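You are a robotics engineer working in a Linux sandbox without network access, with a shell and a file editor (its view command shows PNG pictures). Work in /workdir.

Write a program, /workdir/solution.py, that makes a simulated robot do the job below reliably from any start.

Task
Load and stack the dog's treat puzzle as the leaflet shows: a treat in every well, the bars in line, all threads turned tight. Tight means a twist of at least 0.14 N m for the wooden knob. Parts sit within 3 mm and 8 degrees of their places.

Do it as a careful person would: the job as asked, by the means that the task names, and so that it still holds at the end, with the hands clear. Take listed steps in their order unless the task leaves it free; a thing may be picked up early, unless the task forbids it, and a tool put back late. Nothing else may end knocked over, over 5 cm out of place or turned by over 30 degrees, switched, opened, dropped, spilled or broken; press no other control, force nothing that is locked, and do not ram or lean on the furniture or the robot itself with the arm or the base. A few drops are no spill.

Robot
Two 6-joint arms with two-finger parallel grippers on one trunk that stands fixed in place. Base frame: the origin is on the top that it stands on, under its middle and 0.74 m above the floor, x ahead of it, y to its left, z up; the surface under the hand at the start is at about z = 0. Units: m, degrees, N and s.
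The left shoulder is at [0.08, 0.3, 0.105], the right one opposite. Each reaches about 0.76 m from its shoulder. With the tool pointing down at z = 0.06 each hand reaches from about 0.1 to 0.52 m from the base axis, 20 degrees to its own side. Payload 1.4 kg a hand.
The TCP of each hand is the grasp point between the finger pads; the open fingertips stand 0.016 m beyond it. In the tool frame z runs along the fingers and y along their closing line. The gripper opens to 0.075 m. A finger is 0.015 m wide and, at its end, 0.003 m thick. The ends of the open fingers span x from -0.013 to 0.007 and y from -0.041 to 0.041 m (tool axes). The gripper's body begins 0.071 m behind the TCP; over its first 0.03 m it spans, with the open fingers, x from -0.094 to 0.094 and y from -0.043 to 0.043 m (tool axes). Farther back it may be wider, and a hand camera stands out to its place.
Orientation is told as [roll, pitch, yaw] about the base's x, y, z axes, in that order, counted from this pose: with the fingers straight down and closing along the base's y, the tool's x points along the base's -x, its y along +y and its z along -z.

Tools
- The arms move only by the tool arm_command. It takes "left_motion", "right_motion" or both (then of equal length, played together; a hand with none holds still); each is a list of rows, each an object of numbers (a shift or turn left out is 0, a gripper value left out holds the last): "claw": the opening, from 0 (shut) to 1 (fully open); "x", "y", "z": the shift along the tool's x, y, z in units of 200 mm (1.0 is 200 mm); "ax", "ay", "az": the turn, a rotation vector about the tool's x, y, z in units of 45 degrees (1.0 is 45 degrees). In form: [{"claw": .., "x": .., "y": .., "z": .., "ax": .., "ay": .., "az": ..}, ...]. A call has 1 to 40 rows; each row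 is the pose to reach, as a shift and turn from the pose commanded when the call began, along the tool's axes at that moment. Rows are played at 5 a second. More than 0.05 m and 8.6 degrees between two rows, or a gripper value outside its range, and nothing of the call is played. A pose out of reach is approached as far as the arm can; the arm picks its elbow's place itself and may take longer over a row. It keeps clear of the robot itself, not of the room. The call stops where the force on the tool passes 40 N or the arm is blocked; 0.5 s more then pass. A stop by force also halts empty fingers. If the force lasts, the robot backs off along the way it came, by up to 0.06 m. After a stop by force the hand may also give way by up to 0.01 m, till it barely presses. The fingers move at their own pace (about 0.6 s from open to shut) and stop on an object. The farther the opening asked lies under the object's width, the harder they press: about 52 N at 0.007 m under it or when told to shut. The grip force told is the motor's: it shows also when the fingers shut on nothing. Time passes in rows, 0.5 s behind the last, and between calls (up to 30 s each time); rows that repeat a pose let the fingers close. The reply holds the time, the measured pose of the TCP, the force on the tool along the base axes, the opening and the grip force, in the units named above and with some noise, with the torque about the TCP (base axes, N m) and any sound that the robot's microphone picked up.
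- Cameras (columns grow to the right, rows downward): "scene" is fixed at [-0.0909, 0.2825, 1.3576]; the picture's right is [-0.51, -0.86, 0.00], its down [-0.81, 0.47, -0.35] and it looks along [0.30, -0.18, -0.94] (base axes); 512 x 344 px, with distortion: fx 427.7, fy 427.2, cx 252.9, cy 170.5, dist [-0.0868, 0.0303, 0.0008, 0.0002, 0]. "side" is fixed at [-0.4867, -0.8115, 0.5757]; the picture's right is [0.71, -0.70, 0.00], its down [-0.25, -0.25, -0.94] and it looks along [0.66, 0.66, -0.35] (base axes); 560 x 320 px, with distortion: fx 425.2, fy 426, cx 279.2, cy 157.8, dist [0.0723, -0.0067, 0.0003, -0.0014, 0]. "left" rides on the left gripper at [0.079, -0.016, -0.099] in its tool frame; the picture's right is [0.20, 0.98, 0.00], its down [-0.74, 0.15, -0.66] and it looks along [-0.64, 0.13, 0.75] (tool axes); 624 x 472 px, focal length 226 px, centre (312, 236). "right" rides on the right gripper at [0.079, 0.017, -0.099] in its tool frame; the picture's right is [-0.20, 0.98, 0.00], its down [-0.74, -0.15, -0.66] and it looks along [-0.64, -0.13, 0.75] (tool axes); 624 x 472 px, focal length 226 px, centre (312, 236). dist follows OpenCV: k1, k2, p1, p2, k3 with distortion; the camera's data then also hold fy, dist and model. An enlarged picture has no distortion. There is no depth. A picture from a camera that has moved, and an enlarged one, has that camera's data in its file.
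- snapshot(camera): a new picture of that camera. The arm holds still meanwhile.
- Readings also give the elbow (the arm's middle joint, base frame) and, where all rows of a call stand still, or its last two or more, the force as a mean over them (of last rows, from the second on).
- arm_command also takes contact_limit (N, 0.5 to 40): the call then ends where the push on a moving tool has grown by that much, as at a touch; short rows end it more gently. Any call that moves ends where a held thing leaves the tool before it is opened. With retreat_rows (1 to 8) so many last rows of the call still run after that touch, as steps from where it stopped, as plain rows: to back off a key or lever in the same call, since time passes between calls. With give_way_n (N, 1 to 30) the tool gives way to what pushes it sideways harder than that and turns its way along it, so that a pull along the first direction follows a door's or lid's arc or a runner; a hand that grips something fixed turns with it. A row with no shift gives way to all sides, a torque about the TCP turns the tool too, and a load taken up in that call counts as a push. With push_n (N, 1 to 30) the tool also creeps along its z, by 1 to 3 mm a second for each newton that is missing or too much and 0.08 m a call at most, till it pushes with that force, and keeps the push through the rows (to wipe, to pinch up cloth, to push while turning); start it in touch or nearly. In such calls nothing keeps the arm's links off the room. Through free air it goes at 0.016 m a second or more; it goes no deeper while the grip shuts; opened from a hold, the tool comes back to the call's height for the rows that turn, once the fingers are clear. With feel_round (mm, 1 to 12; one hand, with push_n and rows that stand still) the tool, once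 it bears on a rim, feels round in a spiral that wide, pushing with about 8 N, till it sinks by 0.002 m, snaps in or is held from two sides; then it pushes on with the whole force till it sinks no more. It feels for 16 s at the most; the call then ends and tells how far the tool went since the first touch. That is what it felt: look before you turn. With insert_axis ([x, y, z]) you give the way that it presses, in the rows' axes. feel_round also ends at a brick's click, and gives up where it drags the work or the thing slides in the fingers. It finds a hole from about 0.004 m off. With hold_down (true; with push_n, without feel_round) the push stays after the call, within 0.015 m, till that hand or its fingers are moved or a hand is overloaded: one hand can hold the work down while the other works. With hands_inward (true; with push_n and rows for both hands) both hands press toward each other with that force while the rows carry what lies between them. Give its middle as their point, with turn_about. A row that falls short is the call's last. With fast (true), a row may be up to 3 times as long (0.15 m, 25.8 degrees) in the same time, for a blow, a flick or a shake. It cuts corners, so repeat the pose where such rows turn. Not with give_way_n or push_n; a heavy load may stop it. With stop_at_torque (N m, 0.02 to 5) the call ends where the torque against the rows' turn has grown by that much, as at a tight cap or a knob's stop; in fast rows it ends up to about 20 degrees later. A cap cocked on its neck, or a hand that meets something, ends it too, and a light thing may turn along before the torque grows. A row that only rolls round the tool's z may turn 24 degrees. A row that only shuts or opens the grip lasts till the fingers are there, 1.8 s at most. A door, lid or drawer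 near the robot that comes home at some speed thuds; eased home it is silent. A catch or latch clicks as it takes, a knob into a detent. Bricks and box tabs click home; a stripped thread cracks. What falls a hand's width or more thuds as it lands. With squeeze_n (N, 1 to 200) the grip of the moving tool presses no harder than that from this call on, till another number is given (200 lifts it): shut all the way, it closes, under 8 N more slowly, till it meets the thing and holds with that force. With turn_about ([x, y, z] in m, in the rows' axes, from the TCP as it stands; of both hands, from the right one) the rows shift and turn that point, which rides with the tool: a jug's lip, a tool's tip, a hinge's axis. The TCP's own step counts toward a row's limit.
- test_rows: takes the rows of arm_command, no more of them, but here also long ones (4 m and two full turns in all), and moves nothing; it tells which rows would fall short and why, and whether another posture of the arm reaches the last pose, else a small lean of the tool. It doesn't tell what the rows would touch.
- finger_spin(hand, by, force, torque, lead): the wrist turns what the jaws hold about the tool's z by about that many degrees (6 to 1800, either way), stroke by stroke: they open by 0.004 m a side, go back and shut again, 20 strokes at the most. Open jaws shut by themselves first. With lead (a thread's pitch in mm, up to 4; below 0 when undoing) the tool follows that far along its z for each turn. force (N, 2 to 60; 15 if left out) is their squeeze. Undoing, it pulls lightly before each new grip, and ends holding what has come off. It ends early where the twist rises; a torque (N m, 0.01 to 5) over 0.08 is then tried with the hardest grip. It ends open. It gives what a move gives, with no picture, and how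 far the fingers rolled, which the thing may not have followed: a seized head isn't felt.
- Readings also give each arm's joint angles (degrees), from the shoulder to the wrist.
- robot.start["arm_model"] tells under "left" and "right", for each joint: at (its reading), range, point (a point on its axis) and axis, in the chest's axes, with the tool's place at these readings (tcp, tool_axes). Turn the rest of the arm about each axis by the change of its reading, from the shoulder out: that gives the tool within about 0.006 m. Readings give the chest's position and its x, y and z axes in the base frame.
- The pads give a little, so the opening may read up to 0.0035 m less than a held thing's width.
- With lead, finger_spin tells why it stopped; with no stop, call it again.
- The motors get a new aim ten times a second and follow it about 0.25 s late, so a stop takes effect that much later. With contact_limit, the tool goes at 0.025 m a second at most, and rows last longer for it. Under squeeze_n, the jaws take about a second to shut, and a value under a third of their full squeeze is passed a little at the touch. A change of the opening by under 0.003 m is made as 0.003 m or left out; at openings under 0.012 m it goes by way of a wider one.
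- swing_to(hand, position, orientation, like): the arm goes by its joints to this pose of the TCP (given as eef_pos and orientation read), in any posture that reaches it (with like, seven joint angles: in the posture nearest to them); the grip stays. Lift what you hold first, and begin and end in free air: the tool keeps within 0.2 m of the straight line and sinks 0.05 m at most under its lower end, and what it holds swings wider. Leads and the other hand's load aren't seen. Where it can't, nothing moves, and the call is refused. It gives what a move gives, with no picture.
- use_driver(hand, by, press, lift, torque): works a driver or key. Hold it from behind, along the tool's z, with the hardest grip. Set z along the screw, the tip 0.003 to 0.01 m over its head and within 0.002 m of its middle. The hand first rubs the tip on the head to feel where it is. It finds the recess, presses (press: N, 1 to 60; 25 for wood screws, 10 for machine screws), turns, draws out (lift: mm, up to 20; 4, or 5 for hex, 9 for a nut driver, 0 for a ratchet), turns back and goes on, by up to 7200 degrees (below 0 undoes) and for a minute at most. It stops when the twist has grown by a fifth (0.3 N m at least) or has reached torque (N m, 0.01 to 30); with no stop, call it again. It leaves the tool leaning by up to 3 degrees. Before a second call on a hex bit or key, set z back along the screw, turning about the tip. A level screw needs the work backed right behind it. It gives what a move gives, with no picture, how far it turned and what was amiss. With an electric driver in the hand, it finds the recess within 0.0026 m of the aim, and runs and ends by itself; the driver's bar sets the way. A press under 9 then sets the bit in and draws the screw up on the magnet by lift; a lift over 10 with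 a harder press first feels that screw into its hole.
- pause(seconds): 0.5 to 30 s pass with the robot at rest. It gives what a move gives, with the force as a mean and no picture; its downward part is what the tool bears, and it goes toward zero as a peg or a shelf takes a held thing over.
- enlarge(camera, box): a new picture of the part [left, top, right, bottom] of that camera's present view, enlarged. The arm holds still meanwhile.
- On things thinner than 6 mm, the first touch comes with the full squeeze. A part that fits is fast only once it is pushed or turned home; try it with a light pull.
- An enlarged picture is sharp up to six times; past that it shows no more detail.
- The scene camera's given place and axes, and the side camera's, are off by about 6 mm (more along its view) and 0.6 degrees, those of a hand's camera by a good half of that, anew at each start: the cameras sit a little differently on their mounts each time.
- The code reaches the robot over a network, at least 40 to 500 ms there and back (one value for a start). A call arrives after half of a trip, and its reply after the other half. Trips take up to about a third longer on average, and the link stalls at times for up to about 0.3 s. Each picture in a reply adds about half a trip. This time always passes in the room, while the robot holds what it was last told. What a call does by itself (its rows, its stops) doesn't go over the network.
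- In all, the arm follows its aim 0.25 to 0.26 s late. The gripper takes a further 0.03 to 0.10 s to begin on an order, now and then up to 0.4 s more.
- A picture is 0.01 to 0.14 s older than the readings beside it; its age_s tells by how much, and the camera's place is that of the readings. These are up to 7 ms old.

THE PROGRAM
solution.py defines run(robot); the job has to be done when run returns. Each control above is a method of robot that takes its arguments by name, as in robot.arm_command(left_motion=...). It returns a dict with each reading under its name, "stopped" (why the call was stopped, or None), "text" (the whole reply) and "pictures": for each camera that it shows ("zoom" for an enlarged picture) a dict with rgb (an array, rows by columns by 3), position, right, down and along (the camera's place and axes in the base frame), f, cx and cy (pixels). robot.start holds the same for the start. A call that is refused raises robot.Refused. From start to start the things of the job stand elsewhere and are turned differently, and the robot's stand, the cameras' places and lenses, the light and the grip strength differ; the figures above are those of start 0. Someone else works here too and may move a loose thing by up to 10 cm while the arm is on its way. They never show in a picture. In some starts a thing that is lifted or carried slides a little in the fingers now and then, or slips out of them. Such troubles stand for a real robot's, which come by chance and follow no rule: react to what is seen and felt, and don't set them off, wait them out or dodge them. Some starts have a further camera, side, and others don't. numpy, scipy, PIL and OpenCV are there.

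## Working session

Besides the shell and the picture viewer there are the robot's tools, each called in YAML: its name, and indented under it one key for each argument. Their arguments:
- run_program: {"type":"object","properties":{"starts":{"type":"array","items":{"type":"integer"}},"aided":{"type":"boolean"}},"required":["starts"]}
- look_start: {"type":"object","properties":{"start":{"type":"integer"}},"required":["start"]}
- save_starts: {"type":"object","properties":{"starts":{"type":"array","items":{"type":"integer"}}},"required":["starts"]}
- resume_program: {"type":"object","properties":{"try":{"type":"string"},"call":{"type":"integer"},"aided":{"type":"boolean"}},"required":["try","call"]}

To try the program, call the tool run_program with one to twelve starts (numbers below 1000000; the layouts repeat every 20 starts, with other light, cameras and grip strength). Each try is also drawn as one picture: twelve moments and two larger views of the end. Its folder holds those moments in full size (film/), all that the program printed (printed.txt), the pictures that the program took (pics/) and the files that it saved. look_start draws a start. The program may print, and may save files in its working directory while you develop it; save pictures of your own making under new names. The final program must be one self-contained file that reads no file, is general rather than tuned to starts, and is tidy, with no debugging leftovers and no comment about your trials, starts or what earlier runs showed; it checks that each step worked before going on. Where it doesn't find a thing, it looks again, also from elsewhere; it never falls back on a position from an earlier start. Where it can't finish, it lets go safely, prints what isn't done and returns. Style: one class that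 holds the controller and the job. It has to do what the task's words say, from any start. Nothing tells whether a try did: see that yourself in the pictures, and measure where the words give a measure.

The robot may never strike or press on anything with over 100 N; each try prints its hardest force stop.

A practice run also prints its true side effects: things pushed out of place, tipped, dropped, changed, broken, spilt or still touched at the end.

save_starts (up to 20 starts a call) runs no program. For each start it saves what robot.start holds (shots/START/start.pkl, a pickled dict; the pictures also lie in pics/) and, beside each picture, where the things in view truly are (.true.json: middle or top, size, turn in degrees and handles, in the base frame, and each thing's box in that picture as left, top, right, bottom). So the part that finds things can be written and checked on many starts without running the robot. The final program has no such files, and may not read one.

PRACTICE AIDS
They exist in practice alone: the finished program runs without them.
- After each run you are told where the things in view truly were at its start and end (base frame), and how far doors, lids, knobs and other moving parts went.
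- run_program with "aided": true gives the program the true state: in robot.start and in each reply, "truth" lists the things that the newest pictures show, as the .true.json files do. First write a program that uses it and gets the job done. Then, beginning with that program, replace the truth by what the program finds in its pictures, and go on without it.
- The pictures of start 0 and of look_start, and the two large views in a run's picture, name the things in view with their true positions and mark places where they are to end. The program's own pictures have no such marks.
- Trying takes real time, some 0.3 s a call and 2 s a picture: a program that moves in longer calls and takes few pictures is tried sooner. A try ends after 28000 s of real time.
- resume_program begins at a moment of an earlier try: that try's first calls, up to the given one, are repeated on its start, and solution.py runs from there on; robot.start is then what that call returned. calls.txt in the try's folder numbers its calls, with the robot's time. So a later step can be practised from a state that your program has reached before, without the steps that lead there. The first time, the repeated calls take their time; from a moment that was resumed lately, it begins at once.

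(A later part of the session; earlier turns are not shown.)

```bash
cat > 30_vision.py <<'EOF'
    # ---- Measuring in pictures ----

    @staticmethod
    def stated_camera(picture):
        return frame(picture["position"], rotvec_of(np.transpose([picture[k] for k in ("right", "down", "along")])))

    def view(self, camera, box=None):
        """A new picture, enlarged if a box is given."""
        if box is None:
            picture = self.robot.snapshot(camera=camera)["pictures"][camera]
        else:
            picture = self.robot.enlarge(camera=camera, box=[int(edge) for edge in box])["pictures"]["zoom"]
        rgb = cv2.GaussianBlur(np.asarray(picture["rgb"], np.float32), (0, 0), 0.7)
        return SimpleNamespace(camera=camera, rgb=rgb, stated=self.stated_camera(picture), focal=picture["f"],
                               centre=np.array([picture["cx"], picture["cy"]]) - 0.5,
                               size=np.array(rgb.shape[1::-1]))

    def scene_view(self, point, radius):
        """The scene camera's picture, enlarged around a point."""
        picture = self.robot.start["pictures"]["scene"]
        local = apply(inverse(self.stated_camera(picture)), np.array([point], float))
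        lens = np.array([[picture["f"], 0, picture["cx"]], [0, picture["f"], picture["cy"]], [0, 0, 1.0]])
        distortion = np.array(picture.get("dist", np.zeros(5)), float)
        middle = cv2.projectPoints(local, np.zeros(3), np.zeros(3), lens, distortion)[0].ravel()
        size = np.array(picture["rgb"].shape[1::-1])
        half = size * min(0.5, picture["f"] * radius / local[0, 2] / size.min())
        middle = np.clip(middle, half, size - half)
        return self.view("scene", np.r_[middle - half, middle + half])

    def camera_pose(self, view, state=None):
        state = self.state if state is None else state
        if view.camera in HANDS:
            mount = self.pose(view.camera, state) @ self.arms[view.camera].mount
            error = state[..., self.slots[view.camera + " mount"]]
        else:
            mount, error = view.stated, state[..., self.slots[view.camera]]
        return mount @ frame(error[..., :3], error[..., 3:])

    @staticmethod
    def pixels(view, points):
        """Projects points given in the camera's frame."""
        return view.centre + view.focal * points[..., :2] / np.maximum(points[..., 2:], 1e-3)

    @staticmethod
    def sample(image, pixels):
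        return cv2.remap(image, pixels.astype(np.float32), None, cv2.INTER_CUBIC, borderMode=cv2.BORDER_REPLICATE)

    def open_to_view(self, view, points):
        """Which points lie inside the picture and not behind the camera's own hand."""
        free = np.zeros(view.size[::-1], np.uint8)
        free[4:-4, 4:-4] = 1
        into_camera = inverse(self.camera_pose(view))
        if view.camera in HANDS:
            half = self.opening(view.camera) / 2
            lumps = [[(x, side * (half + y), z) for z, back, front, thickness in FINGER_CUTS[i:i + 2]
                      for x in (back, front) for y in (0, thickness)] for i in range(6) for side in (1, -1)]
            lumps.append([(x, y, z) for x in (-0.094, 0.007) for y in (-0.05, 0.05) for z in (-0.055, -0.12)])
            for lump in lumps:
                corners = self.pixels(view, apply(into_camera @ self.pose(view.camera), np.array(lump)))
                cv2.fillConvexPoly(free, cv2.convexHull(np.rint(corners).astype(np.int32)), 0)
            free = cv2.erode(free, np.ones((5, 5), np.uint8))
        column, row = np.clip(np.rint(self.pixels(view, apply(into_camera, points))), 0, view.size - 1).astype(int).T
        return free[row, column] > 0

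    def visible_edges(self, view, name):
        """Points and tangents, in their own frame, of the edges of a thing or of a hand's fingers."""
        if name in HANDS:
            rows = [[a + share * (b - a) + [0, self.opening(name) / 2, 0], unit(b - a)]
                    for a, b in FINGER_EDGES for share in np.linspace(0, 1, 2 + int(np.linalg.norm(b - a) / 0.002))]
            return np.vstack([rows, np.multiply(rows, [1, -1, 1])])
        pose, eye = self.pose(name), self.camera_pose(view)[:3, 3]
        edges = edge_points(self.form(name), apply(inverse(pose), eye)[0])
        edges = edges[self.open_to_view(view, apply(pose, edges[:, 0]))]
        probes = apply(pose, edges[:, 2])[:, None]
        reach = np.append(np.arange(0, 0.01, 0.001), np.arange(0.01, 0.16, 0.003))[:, None]
        seen = self.distance_to(self.things, probes + reach * unit(eye - probes)).min(axis=1) > 0
        if self.form(name).rounded:
            seen &= self.distance_to([name], probes - reach[:20] * unit(eye - probes)).min(axis=1) > 0
        return edges[seen, :2]

    def project_edges(self, view, edges, state):
        """Pixels and normals of the edge points, and how the pixels change with the state."""
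        states = state + 1e-6 * np.eye(len(state) + 1, len(state))
        into_camera = inverse(self.camera_pose(view, states))
        places, ahead = [], []
        for name, rows in edges.items():
            relative = into_camera @ self.pose(name, states)
            places.append(self.pixels(view, apply(relative, rows[:, 0])))
            ahead.append(self.pixels(view, apply(relative[-1], rows[:, 0] + 1e-4 * rows[:, 1])))
        places = np.concatenate(places, axis=1)
        normals = unit(np.concatenate(ahead) - places[-1])[:, ::-1] * [1, -1]
        return places[-1], normals, np.moveaxis(places[:-1] - places[-1], 0, -1) / 1e-6

    @staticmethod
    def edge_maps(rgb):
        """How clearly each pixel lies on an edge, for eight directions of the edge's normal."""
        logs = np.log(np.maximum(rgb, 0) + 15)
        across, down = (cv2.Sobel(logs, cv2.CV_32F, *order) / 8 for order in ((1, 0), (0, 1)))
        slopes = np.array([np.linalg.norm(np.cos(a) * across + np.sin(a) * down, axis=2)
                           for a in np.arange(8) * np.pi / 8], np.float32)
        return np.maximum(slopes - np.roll(slopes, 4, axis=0), 0) / (slopes + 0.04)

    def rough_fit(self, view, edges):
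        """The state, among those that the belief allows, that best lays the model over the picture's edges."""
        places, normals, slopes = self.project_edges(view, edges, self.state)
        values, vectors = np.linalg.eigh(self.covariance)
        root = vectors * np.sqrt(np.maximum(values, 0))
        _, sizes, modes = np.linalg.svd(slopes.reshape(-1, len(root)) @ root, full_matrices=False)
        sizes = sizes / np.sqrt(len(places))
        if sizes[0] < 1:
            return self.state
        modes, sizes = root @ modes[sizes > 0.4].T, sizes[sizes > 0.4]
        chosen = self.random.permutation(len(places))[:160]
        places, shifts = places[chosen], slopes[chosen] @ modes
        bins = np.rint(np.arctan2(normals[chosen, 1], normals[chosen, 0]) * 8 / np.pi).astype(int) % 8
        maps = self.edge_maps(view.rgb)
        draws = 1.2 * self.random.standard_normal((6000, len(sizes)))
        for blur in (4, 3, 2, 1.5, 1, 0.7):
            blurred = np.array([cv2.GaussianBlur(layer, (0, 0), blur) for layer in maps])
            spots = np.clip(np.rint(places[..., None] + shifts @ draws.T), 0, view.size[:, None] - 1).astype(int)
            scores = blurred[bins[:, None], spots[:, 1], spots[:, 0]].mean(axis=0)
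            best = draws[np.argsort(-scores * np.exp(-0.004 * np.sum(draws ** 2, axis=1)))[:40]]
            scatter = self.random.standard_normal((2400, len(sizes))) * np.minimum(0.5, 0.6 * blur / sizes)
            draws = np.vstack([best, np.repeat(best, 60, axis=0) + scatter])
        return self.state + modes @ best[0]

    def nearest_edges(self, view, places, normals, reach):
        """How far along each normal the picture's edge lies, and whether there is one."""
        steps = np.arange(-reach - 1, reach + 1.01, 0.25)
        lines = places[:, None] + steps[:, None] * normals[:, None]
        sideways = normals[:, None, ::-1] * [1, -1]
        colours = sum(self.sample(view.rgb, lines + side * sideways) for side in (-1, 0, 1)) / 3
        slopes = np.linalg.norm(colours[:, 4:] - colours[:, :-4], axis=2) / (colours.mean(axis=(1, 2))[:, None] + 15)
        middle, steps = slopes[:, 1:-1], steps[3:-3]
        peaks = (middle >= slopes[:, :-2]) & (middle >= slopes[:, 2:]) & (middle > 0.03)
        best = np.argmax(peaks * middle * np.exp(-0.5 * (steps / reach) ** 2), axis=1)
        return steps[best], peaks.any(axis=1)

    def fit(self, view, names):
        """One filter update; returns state, covariance and the share of each thing's edges that was found."""
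        before = self.state
        try:
            for rough in (True, False):
                edges = {name: self.visible_edges(view, name) for name in names}
                edges = {name: rows for name, rows in edges.items() if len(rows) >= 15}
                if not edges:
                    return before, self.covariance, {}
                if rough:
                    self.state = state = self.rough_fit(view, edges)
        finally:
            self.state = before
        counts = [len(rows) for rows in edges.values()]
        eye = self.camera_pose(view)[:3, 3]
        scales = [view.focal / np.linalg.norm(self.pose(name)[:3, 3] - eye) for name in edges]
        noise = np.repeat(np.hypot(0.35, 0.00015 * np.array(scales)), counts)
        worth = np.repeat(np.minimum(1, 30 / np.array(counts)), counts) / noise ** 2
        for reach in (4, 3, 2, 2, 2):
            places, normals, slopes = self.project_edges(view, edges, state)
            gaps, found = self.nearest_edges(view, places, normals, reach)
            slopes = np.einsum("pi,pis->ps", normals, slopes)
            wanted, misses = gaps + slopes @ (state - before), gaps / 2
            for _ in range(3):
                weights = found * worth / (1 + (misses / (0.7 * reach * noise)) ** 2) ** 2
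                information = slopes.T @ (weights[:, None] * slopes)
                covariance = np.linalg.solve(np.eye(len(state)) + self.covariance @ information, self.covariance)
                state = before + covariance @ slopes.T @ (weights * wanted)
                misses = wanted - slopes @ (state - before)
        gaps, found = self.nearest_edges(view, *self.project_edges(view, edges, state)[:2], 4)
        matched = np.split(found & (np.abs(gaps) < 2.3 * noise), np.cumsum(counts)[:-1])
        return state, (covariance + covariance.T) / 2, {name: part.mean() for name, part in zip(edges, matched)}

    def measure(self, view, names):
        """Updates the belief from a picture; returns the names of the things that were recognised in it."""
        names = list(names)
        while names:
            state, covariance, shares = self.fit(view, names)
            if shares and min(shares.values()) > 0.45:
                self.state, self.covariance = state, covariance
                return list(shares)
            names = sorted(shares, key=shares.get)[1:]
        return []

EOF
cat > 99_run.py <<'EOF'

def run(robot):
    TreatPuzzleJob(robot).run()
EOF
cd ../dev; cat > harness.py <<'EOF'

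# ======== development harness ========
import pickle, time, os, traceback, copy
np.set_printoptions(suppress=True, linewidth=220, precision=1)
class Tap:
    def __init__(s, robot):
        s.r = robot; s.start = robot.start; s.Refused = robot.Refused; s.n = 0; s.truth = robot.start.get('truth')
        s.f = open('replies.pkl', 'wb'); s.dump('start', {}, robot.start)
    def dump(s, name, kw, r):
        r = dict(r); r['pictures'] = {c: dict(p, rgb=cv2.imencode('.png', p['rgb'])[1]) for c, p in r.get('pictures', {}).items()}
        pickle.dump((name, kw, r), s.f); s.f.flush()
    def __getattr__(s, name):
        def call(**kw):
            s.n += 1
            r = getattr(s.r, name)(**kw); s.dump(name, kw, r)
            if r.get('pictures') and r.get('truth'): s.truth = r['truth']
            extra = {k: v for k, v in r.items() if not k.startswith(('left_', 'right_', 'chest', 'time_s', 'text', 'pictures', 'truth', 'taken')) and 'joints allow' not in k and v and name != 'enlarge'}
            if extra: LOG('   !!', s.n, name, extra)
            return r
        return call
_log = []
def LOG(*a):
    if not _log: _log.append(open('log.txt', 'w', buffering=1))
    _log[0].write(' '.join(map(str, a)) + '\n')
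def PS(T): return '%s %s' % (T[:3, 3] * 1e3, np.degrees([lean(T), heading(T)]))
class Dev(TreatPuzzleJob):
    save_fits = True
    def follow(s, hand, path, opening=None, touching=False, **o):
        ok = super().follow(hand, path, opening, touching, **o)
        G, T = s.tool_at(hand, path[-1]), s.pose(hand)
        LOG('  mv', s.robot.n, hand[0], len(path), 'T' if touching else '', G[:3, 3] * 1e3, 'err', (T - G)[:3, 3] * 1e3, np.degrees(rotvec_of(T @ inverse(G))), 'F', s.reply[hand + '_force'], 'op', s.opening(hand))
        return ok
    def set_grip(s, hand, opening, **o):
        super().set_grip(hand, opening, **o); LOG('  grip', s.robot.n, hand[0], round(opening, 4), '->', s.opening(hand), s.reply[hand + '_grip_force'])
    def fit(s, view, names):
        t = time.time()
        if s.save_fits: s.checkpoint('f%03d' % s.robot.n, (view, list(names)))
        state, cov, shares = super().fit(view, names)
        old = s.state; sc = 2 if view.camera in HANDS else 1.5
        im = cv2.resize((255 * (np.clip(view.rgb[..., ::-1], 0, 255) / 255) ** .8).astype(np.uint8), None, fx=sc, fy=sc, interpolation=cv2.INTER_CUBIC)
        for n in names:
            if n not in shares: LOG('  see', s.robot.n, view.camera, n, 'not in view'); continue
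            A = inverse(s.camera_pose(view)) @ s.pose(n); s.state = state; B = inverse(s.camera_pose(view)) @ s.pose(n)
            E = s.visible_edges(view, n); P = s.pose(n); tr = ''
            if s.robot.truth and n not in HANDS:
                c = [t_ for t_ in s.robot.truth if all(w in t_['name'].split() for w in n.split() if not w.isdigit())]
                if c:
                    t_ = min(c, key=lambda t_: np.linalg.norm(t_['centre'] - P[:3, 3])); mid = apply(P, np.array([0, 0, t_['size'][2] / 2]))[0]
                    tr = 'vs truth %s yaw %.1f tilt %s' % ((mid - t_['centre']) * 1e3, wrap(np.degrees(heading(P)) - t_['yaw'], 180), t_['tilt'])
            LOG('  see', s.robot.n, view.camera, n, len(E), 'q=%.2f' % shares[n], PS(P), 'moved', s.camera_pose(view)[:3, :3] @ (B - A)[:3, 3] * 1e3, tr)
            for u in s.pixels(view, apply(B, E[:, 0])): cv2.circle(im, tuple(int(v) for v in ((u + .5) * sc - .5) * 16), 12, (255, 255, 0) if shares[n] > .45 else (255, 0, 255), -1, cv2.LINE_AA, 4)
            s.state = old
        cv2.putText(im, str(s.robot.n), (5, 25), 0, .9, (255, 255, 255), 2)
        os.makedirs('fits', exist_ok=True); f = 'fits/%03d.jpg' % s.robot.n
        while os.path.exists(f) and s.save_fits: f = f[:-4] + 'b.jpg'
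        cv2.imwrite(f, im[:640] if view.camera in HANDS else im)
        return state, cov, shares
    def checkpoint(s, tag, extra=None):
        os.makedirs('ck', exist_ok=True); f = 'ck/%s.pkl' % tag
        while os.path.exists(f): f = f[:-4] + 'b.pkl'
        if extra: v = copy.copy(extra[0]); v.rgb = cv2.imencode('.png', np.clip(np.rint(v.rgb), 0, 255).astype(np.uint8))[1]; extra = (v, extra[1])
        else: LOG('== checkpoint', tag, 'call', s.robot.n)
        d = {k: v for k, v in s.__dict__.items() if k != 'robot'}; d['reply'] = {k: v for k, v in s.reply.items() if k != 'pictures'}
        pickle.dump((d, s.robot.n, extra), open(f, 'wb'))
    @classmethod
    def restore(cls, robot, folder, tag):
        s = cls.__new__(cls); d, n, extra = pickle.load(open('%s/ck/%s.pkl' % (folder, tag), 'rb')); s.__dict__.update(d); s.robot = robot; robot.n = n
        robot.start = pickle.load(open(folder + '/replies.pkl', 'rb'))[2]
        for p in robot.start['pictures'].values(): p['rgb'] = cv2.imdecode(p['rgb'], 1)
        if extra: extra[0].rgb = cv2.imdecode(extra[0].rgb, 1).astype(np.float32)
        return (s, *extra) if extra else s
def _traced(name):
    def f(s, *a, **k):
        LOG('>', name, *[x for x in a if isinstance(x, (str, int))], '@', s.robot.n, 't', s.reply['time_s'])
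        try: return getattr(TreatPuzzleJob, name)(s, *a, **k)
        except Trouble as e: LOG('> TROUBLE in', name, e); raise
    return f
for _n in ('survey', 'pick', 'load_well', 'stack_bar', 'fit_knob', 'shift_base', 'recover', 'calibrate', 'line_up', 'screw_down', 'inspect'):
    if hasattr(TreatPuzzleJob, _n): setattr(Dev, _n, _traced(_n))
def run(robot):
    j = Dev(Tap(robot)); j.run(); j.checkpoint('end')
EOF
cat > ../build.sh <<'EOF'
#!/bin/bash
# build.sh final | dev [experiment.py]
cd /workdir
cat src/*.py > dev/prog.py
cat dev/prog.py dev/harness.py > dev/devprog.py
if [ "$1" = final ]; then cp dev/prog.py solution.py; else cat dev/devprog.py $2 > solution.py; fi
python3 -c "import ast;ast.parse(open('solution.py').read())"
EOF
chmod +x ../build.sh
cat > e5.py <<'EOF'
def run(robot):
    j = Dev(Tap(robot))
    T = {t['name']: t for t in robot.start['truth']}
    for h in HANDS: j.park(h)
    for h in HANDS:
        j.measure(j.view(h), [h]); LOG(j.state[j.slots[h+' mount']]*1e3)
    j.robot.snapshot(camera='scene')
    for y in (-0.33, -0.11, 0.11, 0.35): j.scene_view([0.33, y, 0], 0.21)
    def put(n, kind, t, dy=0): j.believe(n, kind, frame(np.r_[np.array(t['centre'][:2])+np.random.normal(0,.004,2), t['foot_top_z'][0]], [0, 0, np.radians(t['yaw']+dy)]), [6, 6, .2], [.1, .1, 1.5])
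    put('base', 'base', T['treat puzzle base']); put('blue bar', 'bar', T['blue treat bar']); put('yellow bar', 'bar', T['yellow treat bar']); put('red bar', 'cover', T['red cover bar'])
    put('knob', 'knob', T['wooden knob']); put('treat tray', 'treat tray', T['dog treat tray'], 90); put('parts tray', 'parts tray', T['puzzle parts tray'], 90)
    tr = []
    for i, t in enumerate(robot.start['truth']):
        if t['name'].endswith('dog treat'): tr.append(t['name'].split()[0] + ' treat %d' % i); put(tr[-1], 'treat', t)
    j.measure(j.scene_view(j.pose('base')[:3, 3], .15), ['base'])
    j.measure(j.scene_view(j.pose('treat tray')[:3, 3], .15), tr + ['knob', 'treat tray'])
    j.measure(j.scene_view(j.pose('blue bar')[:3, 3], .17), ['blue bar', 'yellow bar', 'red bar'])
    def lookat(h, n, names, roll=0, z=.13):
        p = j.pose(n)[:3, 3]; d = p - j.arms[h].foot; az = np.arctan2(d[1], d[0])
        G = frame([p[0], p[1], z], [0, 0, az]) @ frame([-.01, 0, 0], [0, -.3, 0]) @ turn('z', roll) @ DOWN
        while j.joint_room(h, j.joints_for(h, G)) < 4: G = frame(-.01 * unit(d * [1, 1, 0])) @ G
        j.travel(h, j.joints_for(h, G)); j.measure(j.view(h), names); return G
    lookat('left', 'blue bar', ['blue bar', 'yellow bar', 'red bar'])
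    G = lookat('left', 'base', ['base'], z=.15); j.settle('left', G); j.measure(j.view('left'), ['base'])
    j.park('left')
    lookat('right', 'base', ['base'], z=.15)
    G = lookat('right', 'treat tray', tr + ['knob', 'treat tray'], z=.1); j.settle('right', G)
    lookat('right', tr[0], tr + ['knob', 'treat tray'], z=.07, roll=.7)
    for h in HANDS: x = j.state[j.slots[h]]; LOG(np.degrees(x[:6]), x[6:9] * 1e3, np.degrees(x[9:]))
EOF
../build.sh dev dev/e5.py
```

```text
(no output)
```

run_program:
  starts: [8]
  aided: true

```text
start 8: the program ran to its end; ended at 53 s after 34 calls; force stops 0; side effects: none; picture: runs/007_start8/film.png
truly, at the start (base frame, m): treat puzzle base middle [0.227, 0.084, 0.049], turned -1.0 degrees; beige dog treat middle [0.343, -0.171, 0.011], turned -122.0 degrees; beige dog treat middle [0.305, -0.343, 0.007], turned 146.0 degrees; blue treat bar middle [0.28, 0.33, 0.015], turned -90.0 degrees; brown dog treat middle [0.3, -0.241, 0.011], turned 88.0 degrees; brown dog treat middle [0.245, -0.248, 0.011], turned 16.0 degrees; yellow treat bar middle [0.365, 0.33, 0.015], turned -90.0 degrees; green dog treat middle [0.248, -0.179, 0.011], turned -95.0 degrees; green dog treat middle [0.194, -0.245, 0.011], turned -60.0 degrees; red cover bar middle [0.195, 0.33, 0.011], turned -90.0 degrees; wooden knob middle [0.352, -0.225, 0.02], turned 90.0 degrees; puzzle parts tray middle [0.28, 0.33, 0.007], turned -90.0 degrees; dog treat tray middle [0.27, -0.225, 0.007], turned -90.0 degrees; leaflet middle [0.541, 0.034, 0.133], turned -90.0 degrees
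truly, at the end (base frame, m): treat puzzle base middle [0.227, 0.084, 0.049], turned -1.0 degrees; beige dog treat middle [0.343, -0.171, 0.011], turned -122.0 degrees; blue treat bar middle [0.28, 0.33, 0.015], turned -90.0 degrees; brown dog treat middle [0.3, -0.241, 0.011], turned 88.0 degrees; brown dog treat middle [0.245, -0.248, 0.011], turned 16.0 degrees; yellow treat bar middle [0.365, 0.33, 0.015], turned -90.0 degrees; green dog treat middle [0.248, -0.179, 0.011], turned -95.0 degrees; green dog treat middle [0.194, -0.245, 0.011], turned -60.0 degrees; red cover bar middle [0.195, 0.33, 0.011], turned -90.0 degrees; wooden knob middle [0.352, -0.225, 0.02], turned 90.0 degrees; dog treat tray middle [0.27, -0.225, 0.007], turned -90.0 degrees; puzzle parts tray middle [0.28, 0.33, 0.007], turned -90.0 degrees; leaflet middle [0.541, 0.034, 0.133], turned -90.0 degrees
```

```bash
cd /workdir/runs/007* && cat log.txt | tr -s ' '; ls fits
```

```text
 mv 1 l 14 [134.8 460.4 154.9] err [-3. 0.3 -0.1] [-0.2 0.8 -0.7] F [1.4, 1.8, 1.8] op 0.075
 mv 2 r 14 [ 134.8 -460. 155. ] err [-0.5 -0.5 2.4] [-0.2 0.5 0.2] F [1.7, -1.9, 2.1] op 0.075
 see 3 left left 86 q=1.00 [131.8 460.7 154.8] [ 172.4 -115.8] moved [ 0.4 0.2 -4.4] 
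[ 0. 3. -3.1 -1. 1.8 5.8]
 see 4 right right 86 q=0.97 [ 134.4 -460.5 157.5] [171.9 115.2] moved [ 0.7 -5.3 -2.9] 
[ 0.4 -1.3 -5.9 0.8 1.5 0.3]
 see 10 scene base 313 q=0.81 [231.5 92.3 -0. ] [ 0. -0.7] moved [-6.6 9.3 -7.5] vs truth [4.5 8.3 0.5] yaw 0.3 tilt 0
 see 11 scene beige treat 1 106 q=0.52 [ 345.4 -168.1 4. ] [ 0. -122.9] moved [ 0.6 6.9 -3.7] vs truth [ 2.4 2.9 -0.5] yaw -0.9 tilt 0
 see 11 scene beige treat 2 94 q=0.55 [ 308.9 -341.6 0. ] [ 0. 145.8] moved [11.3 -0.9 -5.2] vs truth [ 3.9 1.4 -0.5] yaw -0.2 tilt 0
 see 11 scene brown treat 4 107 q=0.22 [ 299.4 -241.1 4. ] [ 0. 88.5] moved [ 7.8 7. -4.5] vs truth [-0.6 -0.1 -0.5] yaw 0.5 tilt 0
 see 11 scene brown treat 5 107 q=0.68 [ 248. -246.5 4. ] [ 0. 16.3] moved [ 0.4 5.5 -4.6] vs truth [ 3. 1.5 -0.5] yaw 0.3 tilt 0
 see 11 scene green treat 7 108 q=0.72 [ 250.6 -177.5 4. ] [ 0. -94.8] moved [ 9.4 9.6 -4.1] vs truth [ 2.6 1.5 -0.5] yaw 0.2 tilt 0
 see 11 scene green treat 8 106 q=0.91 [ 197.1 -244.3 4. ] [ 0. -60.] moved [ 3.5 4.2 -4.8] vs truth [ 3.1 0.7 -0.5] yaw 0.0 tilt 0
 see 11 scene knob 68 q=0.26 [ 352.3 -224. 4. ] [ 0. 90.] moved [ 5.7 7.6 -4.2] vs truth [0.3 1. 0. ] yaw -0.0 tilt 0
 see 11 scene treat tray 89 q=0.72 [ 263. -224.1 -0. ] [0. 0.3] moved [ 3.2 5.7 -4.4] vs truth [-7. 0.9 -0. ] yaw -89.7 tilt 0
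 see 11 scene knob 68 q=0.82 [ 354.7 -223.8 4. ] [ 0. 90.] moved [ 9. 8.4 -4.5] vs truth [ 2.7 1.2 -0. ] yaw 0.0 tilt 0
 see 11 scene beige treat 1 106 q=0.42 [ 349.5 -171. 4. ] [ 0. -122.6] moved [ 5.7 4.7 -4. ] vs truth [ 6.5 0. -0.5] yaw -0.6 tilt 0
 see 11 scene beige treat 2 76 q=0.46 [ 301. -332.4 -0. ] [ 0. 145.5] moved [ 4.3 8.9 -5.6] vs truth [-4. 10.6 -0.5] yaw -0.5 tilt 0
 see 11 scene brown treat 5 107 q=0.69 [ 247.7 -248.3 4. ] [ 0. 16.2] moved [ 1. 4.2 -5. ] vs truth [ 2.7 -0.3 -0.5] yaw 0.2 tilt 0
 see 11 scene treat tray 92 q=0.87 [ 272.7 -224.7 -0. ] [0. 0.4] moved [13.9 5.7 -4.8] vs truth [ 2.7 0.3 -0. ] yaw -89.6 tilt 0
 see 11 scene green treat 7 108 q=0.69 [ 249.7 -178.2 4. ] [ 0. -95.] moved [ 9.4 9.5 -4.5] vs truth [ 1.7 0.8 -0.5] yaw 0.0 tilt 0
 see 11 scene green treat 8 106 q=0.91 [ 196.2 -245.1 4. ] [ 0. -60.1] moved [ 3.6 4.1 -5.1] vs truth [ 2.2 -0.1 -0.5] yaw -0.1 tilt 0
 see 11 scene beige treat 2 90 q=0.57 [ 306.8 -341.5 0. ] [ 0. 145.7] moved [11.3 -1.2 -5.7] vs truth [ 1.8 1.5 -0.5] yaw -0.3 tilt 0
 see 11 scene brown treat 5 107 q=0.69 [ 246.2 -246.2 4. ] [ 0. 16.2] moved [ 0.5 5.3 -5.1] vs truth [ 1.2 1.8 -0.5] yaw 0.2 tilt 0
 see 11 scene green treat 7 108 q=0.73 [ 249. -177.2 4. ] [ 0. -94.9] moved [ 9.6 9.4 -4.6] vs truth [ 1. 1.8 -0.5] yaw 0.1 tilt 0
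 see 11 scene knob 68 q=0.82 [ 353.9 -223. 4. ] [ 0. 90.] moved [ 9.1 8.3 -4.7] vs truth [ 1.9 2. -0. ] yaw 0.0 tilt 0
 see 11 scene treat tray 92 q=0.40 [ 270.9 -225.9 -0. ] [0. 1.6] moved [13. 3.4 -4.9] vs truth [ 0.9 -0.9 -0. ] yaw -88.4 tilt 0
 see 11 scene green treat 8 106 q=0.91 [ 195.3 -243.9 4. ] [ 0. -60.2] moved [ 3.7 4. -5.3] vs truth [ 1.3 1.1 -0.5] yaw -0.2 tilt 0
 see 11 scene beige treat 2 99 q=0.45 [ 309.9 -344.2 0. ] [ 0. 146.4] moved [13.2 -4.6 -2.8] vs truth [ 4.9 -1.2 -0.5] yaw 0.4 tilt 0
 see 11 scene brown treat 5 106 q=0.69 [ 246.7 -244.6 4. ] [ 0. 16.1] moved [-0.1 6.2 -2.6] vs truth [ 1.7 3.4 -0.5] yaw 0.1 tilt 0
 see 11 scene green treat 7 108 q=0.66 [ 249.5 -175.9 4. ] [ 0. -95.2] moved [ 8.9 10. -2.3] vs truth [ 1.5 3.1 -0.5] yaw -0.2 tilt 0
 see 11 scene knob 68 q=0.79 [ 354.2 -221.7 4. ] [ 0. 90.] moved [ 8.2 9.1 -2.3] vs truth [ 2.2 3.4 -0. ] yaw 0.0 tilt 0
 see 11 scene green treat 8 106 q=0.89 [ 196. -242.4 4. ] [ 0. -60.1] moved [ 3.2 4.8 -2.7] vs truth [ 2. 2.6 -0.5] yaw -0.1 tilt 0
 see 11 scene green treat 7 108 q=0.76 [ 250.8 -177.5 4. ] [ 0. -94.8] moved [ 9.1 9.8 -2.8] vs truth [ 2.8 1.5 -0.5] yaw 0.2 tilt 0
 see 11 scene brown treat 5 106 q=0.67 [ 248.6 -247.4 4. ] [ 0. 16.2] moved [ 0.6 4.8 -3.2] vs truth [ 3.6 0.6 -0.5] yaw 0.2 tilt 0
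 see 11 scene knob 68 q=0.79 [ 355.5 -223.1 4. ] [ 0. 90.] moved [ 8.4 8.9 -2.8] vs truth [ 3.5 1.9 -0. ] yaw 0.0 tilt 0
 see 11 scene green treat 8 106 q=0.89 [ 197.2 -244. 4. ] [ 0. -60.1] moved [ 3.3 4.7 -3.3] vs truth [ 3.2 1. -0.5] yaw -0.1 tilt 0
 see 12 scene blue bar 251 q=0.97 [280.2 330. 4. ] [ 0. -89.7] moved [ 5.7 10.7 -0.4] vs truth [ 0.2 0. -0. ] yaw 0.3 tilt 0
 see 12 scene yellow bar 251 q=0.97 [365.4 330.3 4. ] [ 0. -89.7] moved [-5.2 9.4 -0.3] vs truth [0.4 0.3 0. ] yaw 0.3 tilt 0
 see 12 scene red bar 155 q=0.72 [195. 329.7 4. ] [ 0. -89.8] moved [ 5.5 6.7 -0.5] vs truth [-0. -0.3 -0. ] yaw 0.2 tilt 0
 mv 13 l 12 [270.3 328.7 130. ] err [-0.5 -2.3 0.8] [-1.1 -0.6 1.4] F [1.8, 0.5, 2.2] op 0.075
 see 14 left blue bar 244 q=0.98 [280.6 329.3 4. ] [ 0. -89.8] moved [ 8.6 12.3 5.4] vs truth [ 0.6 -0.7 0. ] yaw 0.2 tilt 0
 see 14 left yellow bar 220 q=0.99 [365.7 329.5 4. ] [ 0. -89.8] moved [ 8.9 7.8 11.7] vs truth [ 0.7 -0.5 -0. ] yaw 0.2 tilt 0
 see 14 left red bar 73 q=0.97 [195.3 329. 4. ] [ 0. -89.8] moved [ 8.1 16.7 -0.9] vs truth [ 0.3 -1. -0. ] yaw 0.2 tilt 0
 mv 15 l 13 [221.7 91.1 150. ] err [ 0.3 -3.8 -1.9] [ 0.2 -0.3 -0.9] F [-0.2, 1.8, -1.9] op 0.075
 see 16 left base 289 q=0.81 [227.7 83. 0.1] [ 0.1 -0.9] moved [ 0.2 -4. 3.4] vs truth [ 0.7 -1. 0.6] yaw 0.1 tilt 0
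 mv 17 l 1 [221.7 91.1 150. ] err [-0.2 0.4 -1.2] [0.3 0.2 0.1] F [0.3, -1.3, -2.2] op 0.075
 mv 18 l 1 [221.7 91.1 150. ] err [0.6 0. 2.3] [-0.6 -0.5 -0. ] F [0.3, -0.5, -2.4] op 0.075
 mv 19 l 1 [221.7 91.1 150. ] err [-1.3 0.2 -0.8] [ 0.1 0.4 -0. ] F [0.0, 1.1, -0.5] op 0.075
 mv 20 l 1 [221.7 91.1 150. ] err [ 1.7 -0.3 0.9] [-0.3 -0.3 -0.1] F [-0.1, -2.6, -0.3] op 0.075
 mv 21 l 1 [221.7 91.1 150. ] err [-2.6 -0.4 -1.6] [0.4 0.6 0.1] F [0.2, 0.5, 1.3] op 0.075
 see 22 left base 290 q=0.79 [227.7 83.1 0.1] [ 0.1 -0.9] moved [-1. -0. -0.3] vs truth [ 0.7 -0.9 0.6] yaw 0.1 tilt 0
 mv 23 l 23 [152.6 442.4 152.6] err [-1.7 -0. 0.8] [ 0.4 0.2 -0.6] F [1.9, 1.2, 1.1] op 0.075
 mv 24 r 26 [223.7 73.9 150. ] err [ 0.7 -0.9 -2.2] [0.9 0.6 0.2] F [-1.1, -4.2, -2.5] op 0.075
 see 25 right base 301 q=0.90 [227.9 82.5 0.1] [ 0.1 -0.9] moved [-9.9 9.8 3.2] vs truth [ 0.9 -1.5 0.6] yaw 0.1 tilt 0
 mv 26 r 12 [ 255.1 -227.6 100. ] err [1.9 0.7 0.8] [-0.8 0.6 -0. ] F [2.5, 0.6, 1.2] op 0.075
 see 27 right beige treat 1 97 q=0.66 [ 344.7 -172.3 4. ] [ 0. -122.9] moved [-8.5 -3.9 -2.4] vs truth [ 1.7 -1.3 -0.5] yaw -0.9 tilt 0
 see 27 right beige treat 2 72 q=0.42 [ 301.5 -335.6 0. ] [ 0. 144.6] moved [-4.4 -1.8 -0.7] vs truth [-3.5 7.4 -0.5] yaw -1.4 tilt 0
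 see 27 right brown treat 4 100 q=0.54 [ 300.7 -243. 4. ] [ 0. 88.7] moved [ 0.7 -1.8 -1.3] vs truth [ 0.7 -2. -0.5] yaw 0.7 tilt 0
 see 27 right brown treat 5 101 q=0.44 [ 246.2 -250.5 4. ] [ 0. 15.8] moved [-4.6 -0.2 -0.7] vs truth [ 1.2 -2.5 -0.5] yaw -0.2 tilt 0
 see 27 right green treat 7 101 q=0.42 [ 248.7 -180.7 4. ] [ 0. -95.2] moved [-4.7 -0.3 -1.2] vs truth [ 0.7 -1.7 -0.5] yaw -0.2 tilt 0
 see 27 right green treat 8 88 q=0.60 [ 195. -247.1 4. ] [ 0. -60.5] moved [-4.5 -0.4 -0.2] vs truth [ 1. -2.1 -0.5] yaw -0.5 tilt 0
 see 27 right knob 75 q=0.56 [ 353.2 -226.5 4. ] [ 0. 90.] moved [-4.7 0. -2. ] vs truth [ 1.2 -1.5 -0. ] yaw -0.0 tilt 0
 see 27 right treat tray 54 q=0.84 [ 267.6 -226.7 0.1] [0. 0.1] moved [-0.6 -3.8 -0.9] vs truth [-2.4 -1.7 0.1] yaw -89.9 tilt 0
 see 27 right green treat 7 101 q=0.43 [ 248.6 -180.8 4. ] [ 0. -95.2] moved [-4.7 -0.3 -1.2] vs truth [ 0.6 -1.8 -0.5] yaw -0.2 tilt 0
 see 27 right brown treat 5 101 q=0.45 [ 246.1 -250.6 4. ] [ 0. 15.9] moved [-4.6 -0.3 -0.7] vs truth [ 1.1 -2.6 -0.5] yaw -0.1 tilt 0
 see 27 right brown treat 4 100 q=0.55 [ 300.5 -242.9 4. ] [ 0. 88.3] moved [ 0.7 -1.6 -1.2] vs truth [ 0.5 -1.9 -0.5] yaw 0.3 tilt 0
 see 27 right knob 75 q=0.59 [ 353.1 -226.7 4. ] [ 0. 90.] moved [-4.7 -0. -1.9] vs truth [ 1.1 -1.7 0. ] yaw -0.0 tilt 0
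 see 27 right green treat 8 89 q=0.61 [ 194.8 -247.2 4. ] [ 0. -60.6] moved [-4.5 -0.5 -0.2] vs truth [ 0.8 -2.2 -0.5] yaw -0.6 tilt 0
 see 27 right beige treat 1 97 q=0.67 [ 344.5 -172.4 4. ] [ 0. -123.] moved [-8.6 -4. -2.3] vs truth [ 1.5 -1.4 -0.5] yaw -1.0 tilt 0
 see 27 right treat tray 54 q=0.91 [ 267.4 -226.8 0.1] [0. 0.] moved [-0.6 -3.8 -0.9] vs truth [-2.6 -1.8 0.1] yaw -90.0 tilt 0
 see 27 right brown treat 5 101 q=0.46 [ 247. -250.7 4. ] [ 0. 15.8] moved [-2.9 0.2 -0.9] vs truth [ 2. -2.7 -0.5] yaw -0.2 tilt 0
 see 27 right brown treat 4 100 q=0.55 [ 299.9 -243.5 4. ] [ 0. 88.6] moved [ 0.9 -1.8 -1.5] vs truth [-0.1 -2.5 -0.5] yaw 0.6 tilt 0
 see 27 right knob 75 q=0.68 [ 353.9 -226.5 3.9] [ 0. 90.] moved [-3. 0.4 -2.2] vs truth [ 1.9 -1.5 -0.1] yaw -0.0 tilt 0
 see 27 right green treat 8 95 q=0.57 [ 195.5 -247.1 4. ] [ 0. -60.5] moved [-3. 0.2 -0.4] vs truth [ 1.5 -2.1 -0.5] yaw -0.5 tilt 0
 see 27 right beige treat 1 97 q=0.66 [ 343.8 -172.6 4. ] [ 0. -123.] moved [-8.3 -3.9 -2.5] vs truth [ 0.8 -1.6 -0.5] yaw -1.0 tilt 0
 see 27 right treat tray 54 q=0.88 [ 267. -227.3 0.2] [0. 0.1] moved [-0.2 -3.9 -1. ] vs truth [-3. -2.3 0.2] yaw -89.9 tilt 0
 mv 28 r 1 [ 255.1 -227.7 100. ] err [ 0.2 -1.1 1.5] [-0. -0.5 -0.2] F [1.3, 1.9, 0.8] op 0.075
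 mv 29 r 1 [ 255.1 -227.6 100. ] err [-1.7 -0.6 -1.2] [ 0. 0.1 -0. ] F [-1.6, -1.9, 0.9] op 0.075
 mv 30 r 1 [ 255.1 -227.6 100. ] err [0.8 0. 0.4] [ 0. -0.1 0.1] F [-2.8, -0.3, -1.8] op 0.075
 mv 31 r 1 [ 255.1 -227.6 100. ] err [0.6 0.3 1. ] [ 0.1 -0.3 -0.3] F [2.0, 0.3, 0.7] op 0.075
 mv 32 r 1 [ 255.1 -227.6 100. ] err [-1.4 0.3 -1.1] [0.2 0.3 0. ] F [0.2, 2.2, 1.4] op 0.075
 mv 33 r 10 [ 334.5 -176.8 69.9] err [-0.3 0. 1.5] [-0.2 0.2 -0.1] F [-1.4, -1.4, -0.8] op 0.075
 see 34 right beige treat 1 96 q=0.60 [ 344.5 -172.3 3.9] [ 0. -123.] moved [ 1.9 -0.3 -0.2] vs truth [ 1.5 -1.3 -0.6] yaw -1.0 tilt 0
 see 34 right beige treat 2 not in view
 see 34 right brown treat 4 78 q=0.59 [ 300.2 -243.4 3.9] [ 0. 88.5] moved [ 1.5 -0.5 0.2] vs truth [ 0.2 -2.4 -0.6] yaw 0.5 tilt 0
 see 34 right brown treat 5 not in view
 see 34 right green treat 7 103 q=0.42 [ 249.2 -180.8 3.9] [ 0. -95.1] moved [ 1. -0.8 -0.2] vs truth [ 1.2 -1.8 -0.6] yaw -0.1 tilt 0
 see 34 right green treat 8 not in view
 see 34 right knob 75 q=0.81 [ 353.7 -226.5 4. ] [ 0. 90.] moved [ 1. -0.6 0.3] vs truth [ 1.7 -1.5 0. ] yaw -0.0 tilt 0
 see 34 right treat tray 40 q=0.80 [ 268.1 -227.1 0.3] [0. 0.2] moved [ 2.3 -0.5 0.3] vs truth [-1.9 -2.1 0.3] yaw -89.8 tilt 0
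 see 34 right brown treat 4 78 q=0.58 [ 300.2 -243.5 3.9] [ 0. 88.7] moved [ 1.5 -0.6 0.3] vs truth [ 0.2 -2.5 -0.6] yaw 0.7 tilt 0
 see 34 right beige treat 1 96 q=0.57 [ 344.5 -172.3 3.9] [ 0. -122.9] moved [ 1.8 -0.4 -0.1] vs truth [ 1.5 -1.3 -0.6] yaw -0.9 tilt 0
 see 34 right treat tray 40 q=0.80 [ 268. -227.2 0.3] [0. 0.2] moved [ 2.2 -0.6 0.3] vs truth [-2. -2.2 0.3] yaw -89.8 tilt 0
 see 34 right knob 75 q=0.81 [ 353.7 -226.6 4. ] [ 0. 90.] moved [ 1. -0.6 0.3] vs truth [ 1.7 -1.6 -0. ] yaw -0.0 tilt 0
[-0.3 0.3 0.1 4.8 -1.9 3.2] [ 0.6 4.1 -1. ] [ 0.3 -0.6 0. 0. ]
[ 0.2 0.1 0.1 0.9 1.6 -1.1] [0.1 1.3 0.1] [-0.3 -0.4 0. 0.1]
003.jpg
004.jpg
010.jpg
011.jpg
011b.jpg
011bb.jpg
011bbb.jpg
011bbbb.jpg
012.jpg
014.jpg
016.jpg
022.jpg
025.jpg
027.jpg
027b.jpg
027bb.jpg
034.jpg
034b.jpg
```

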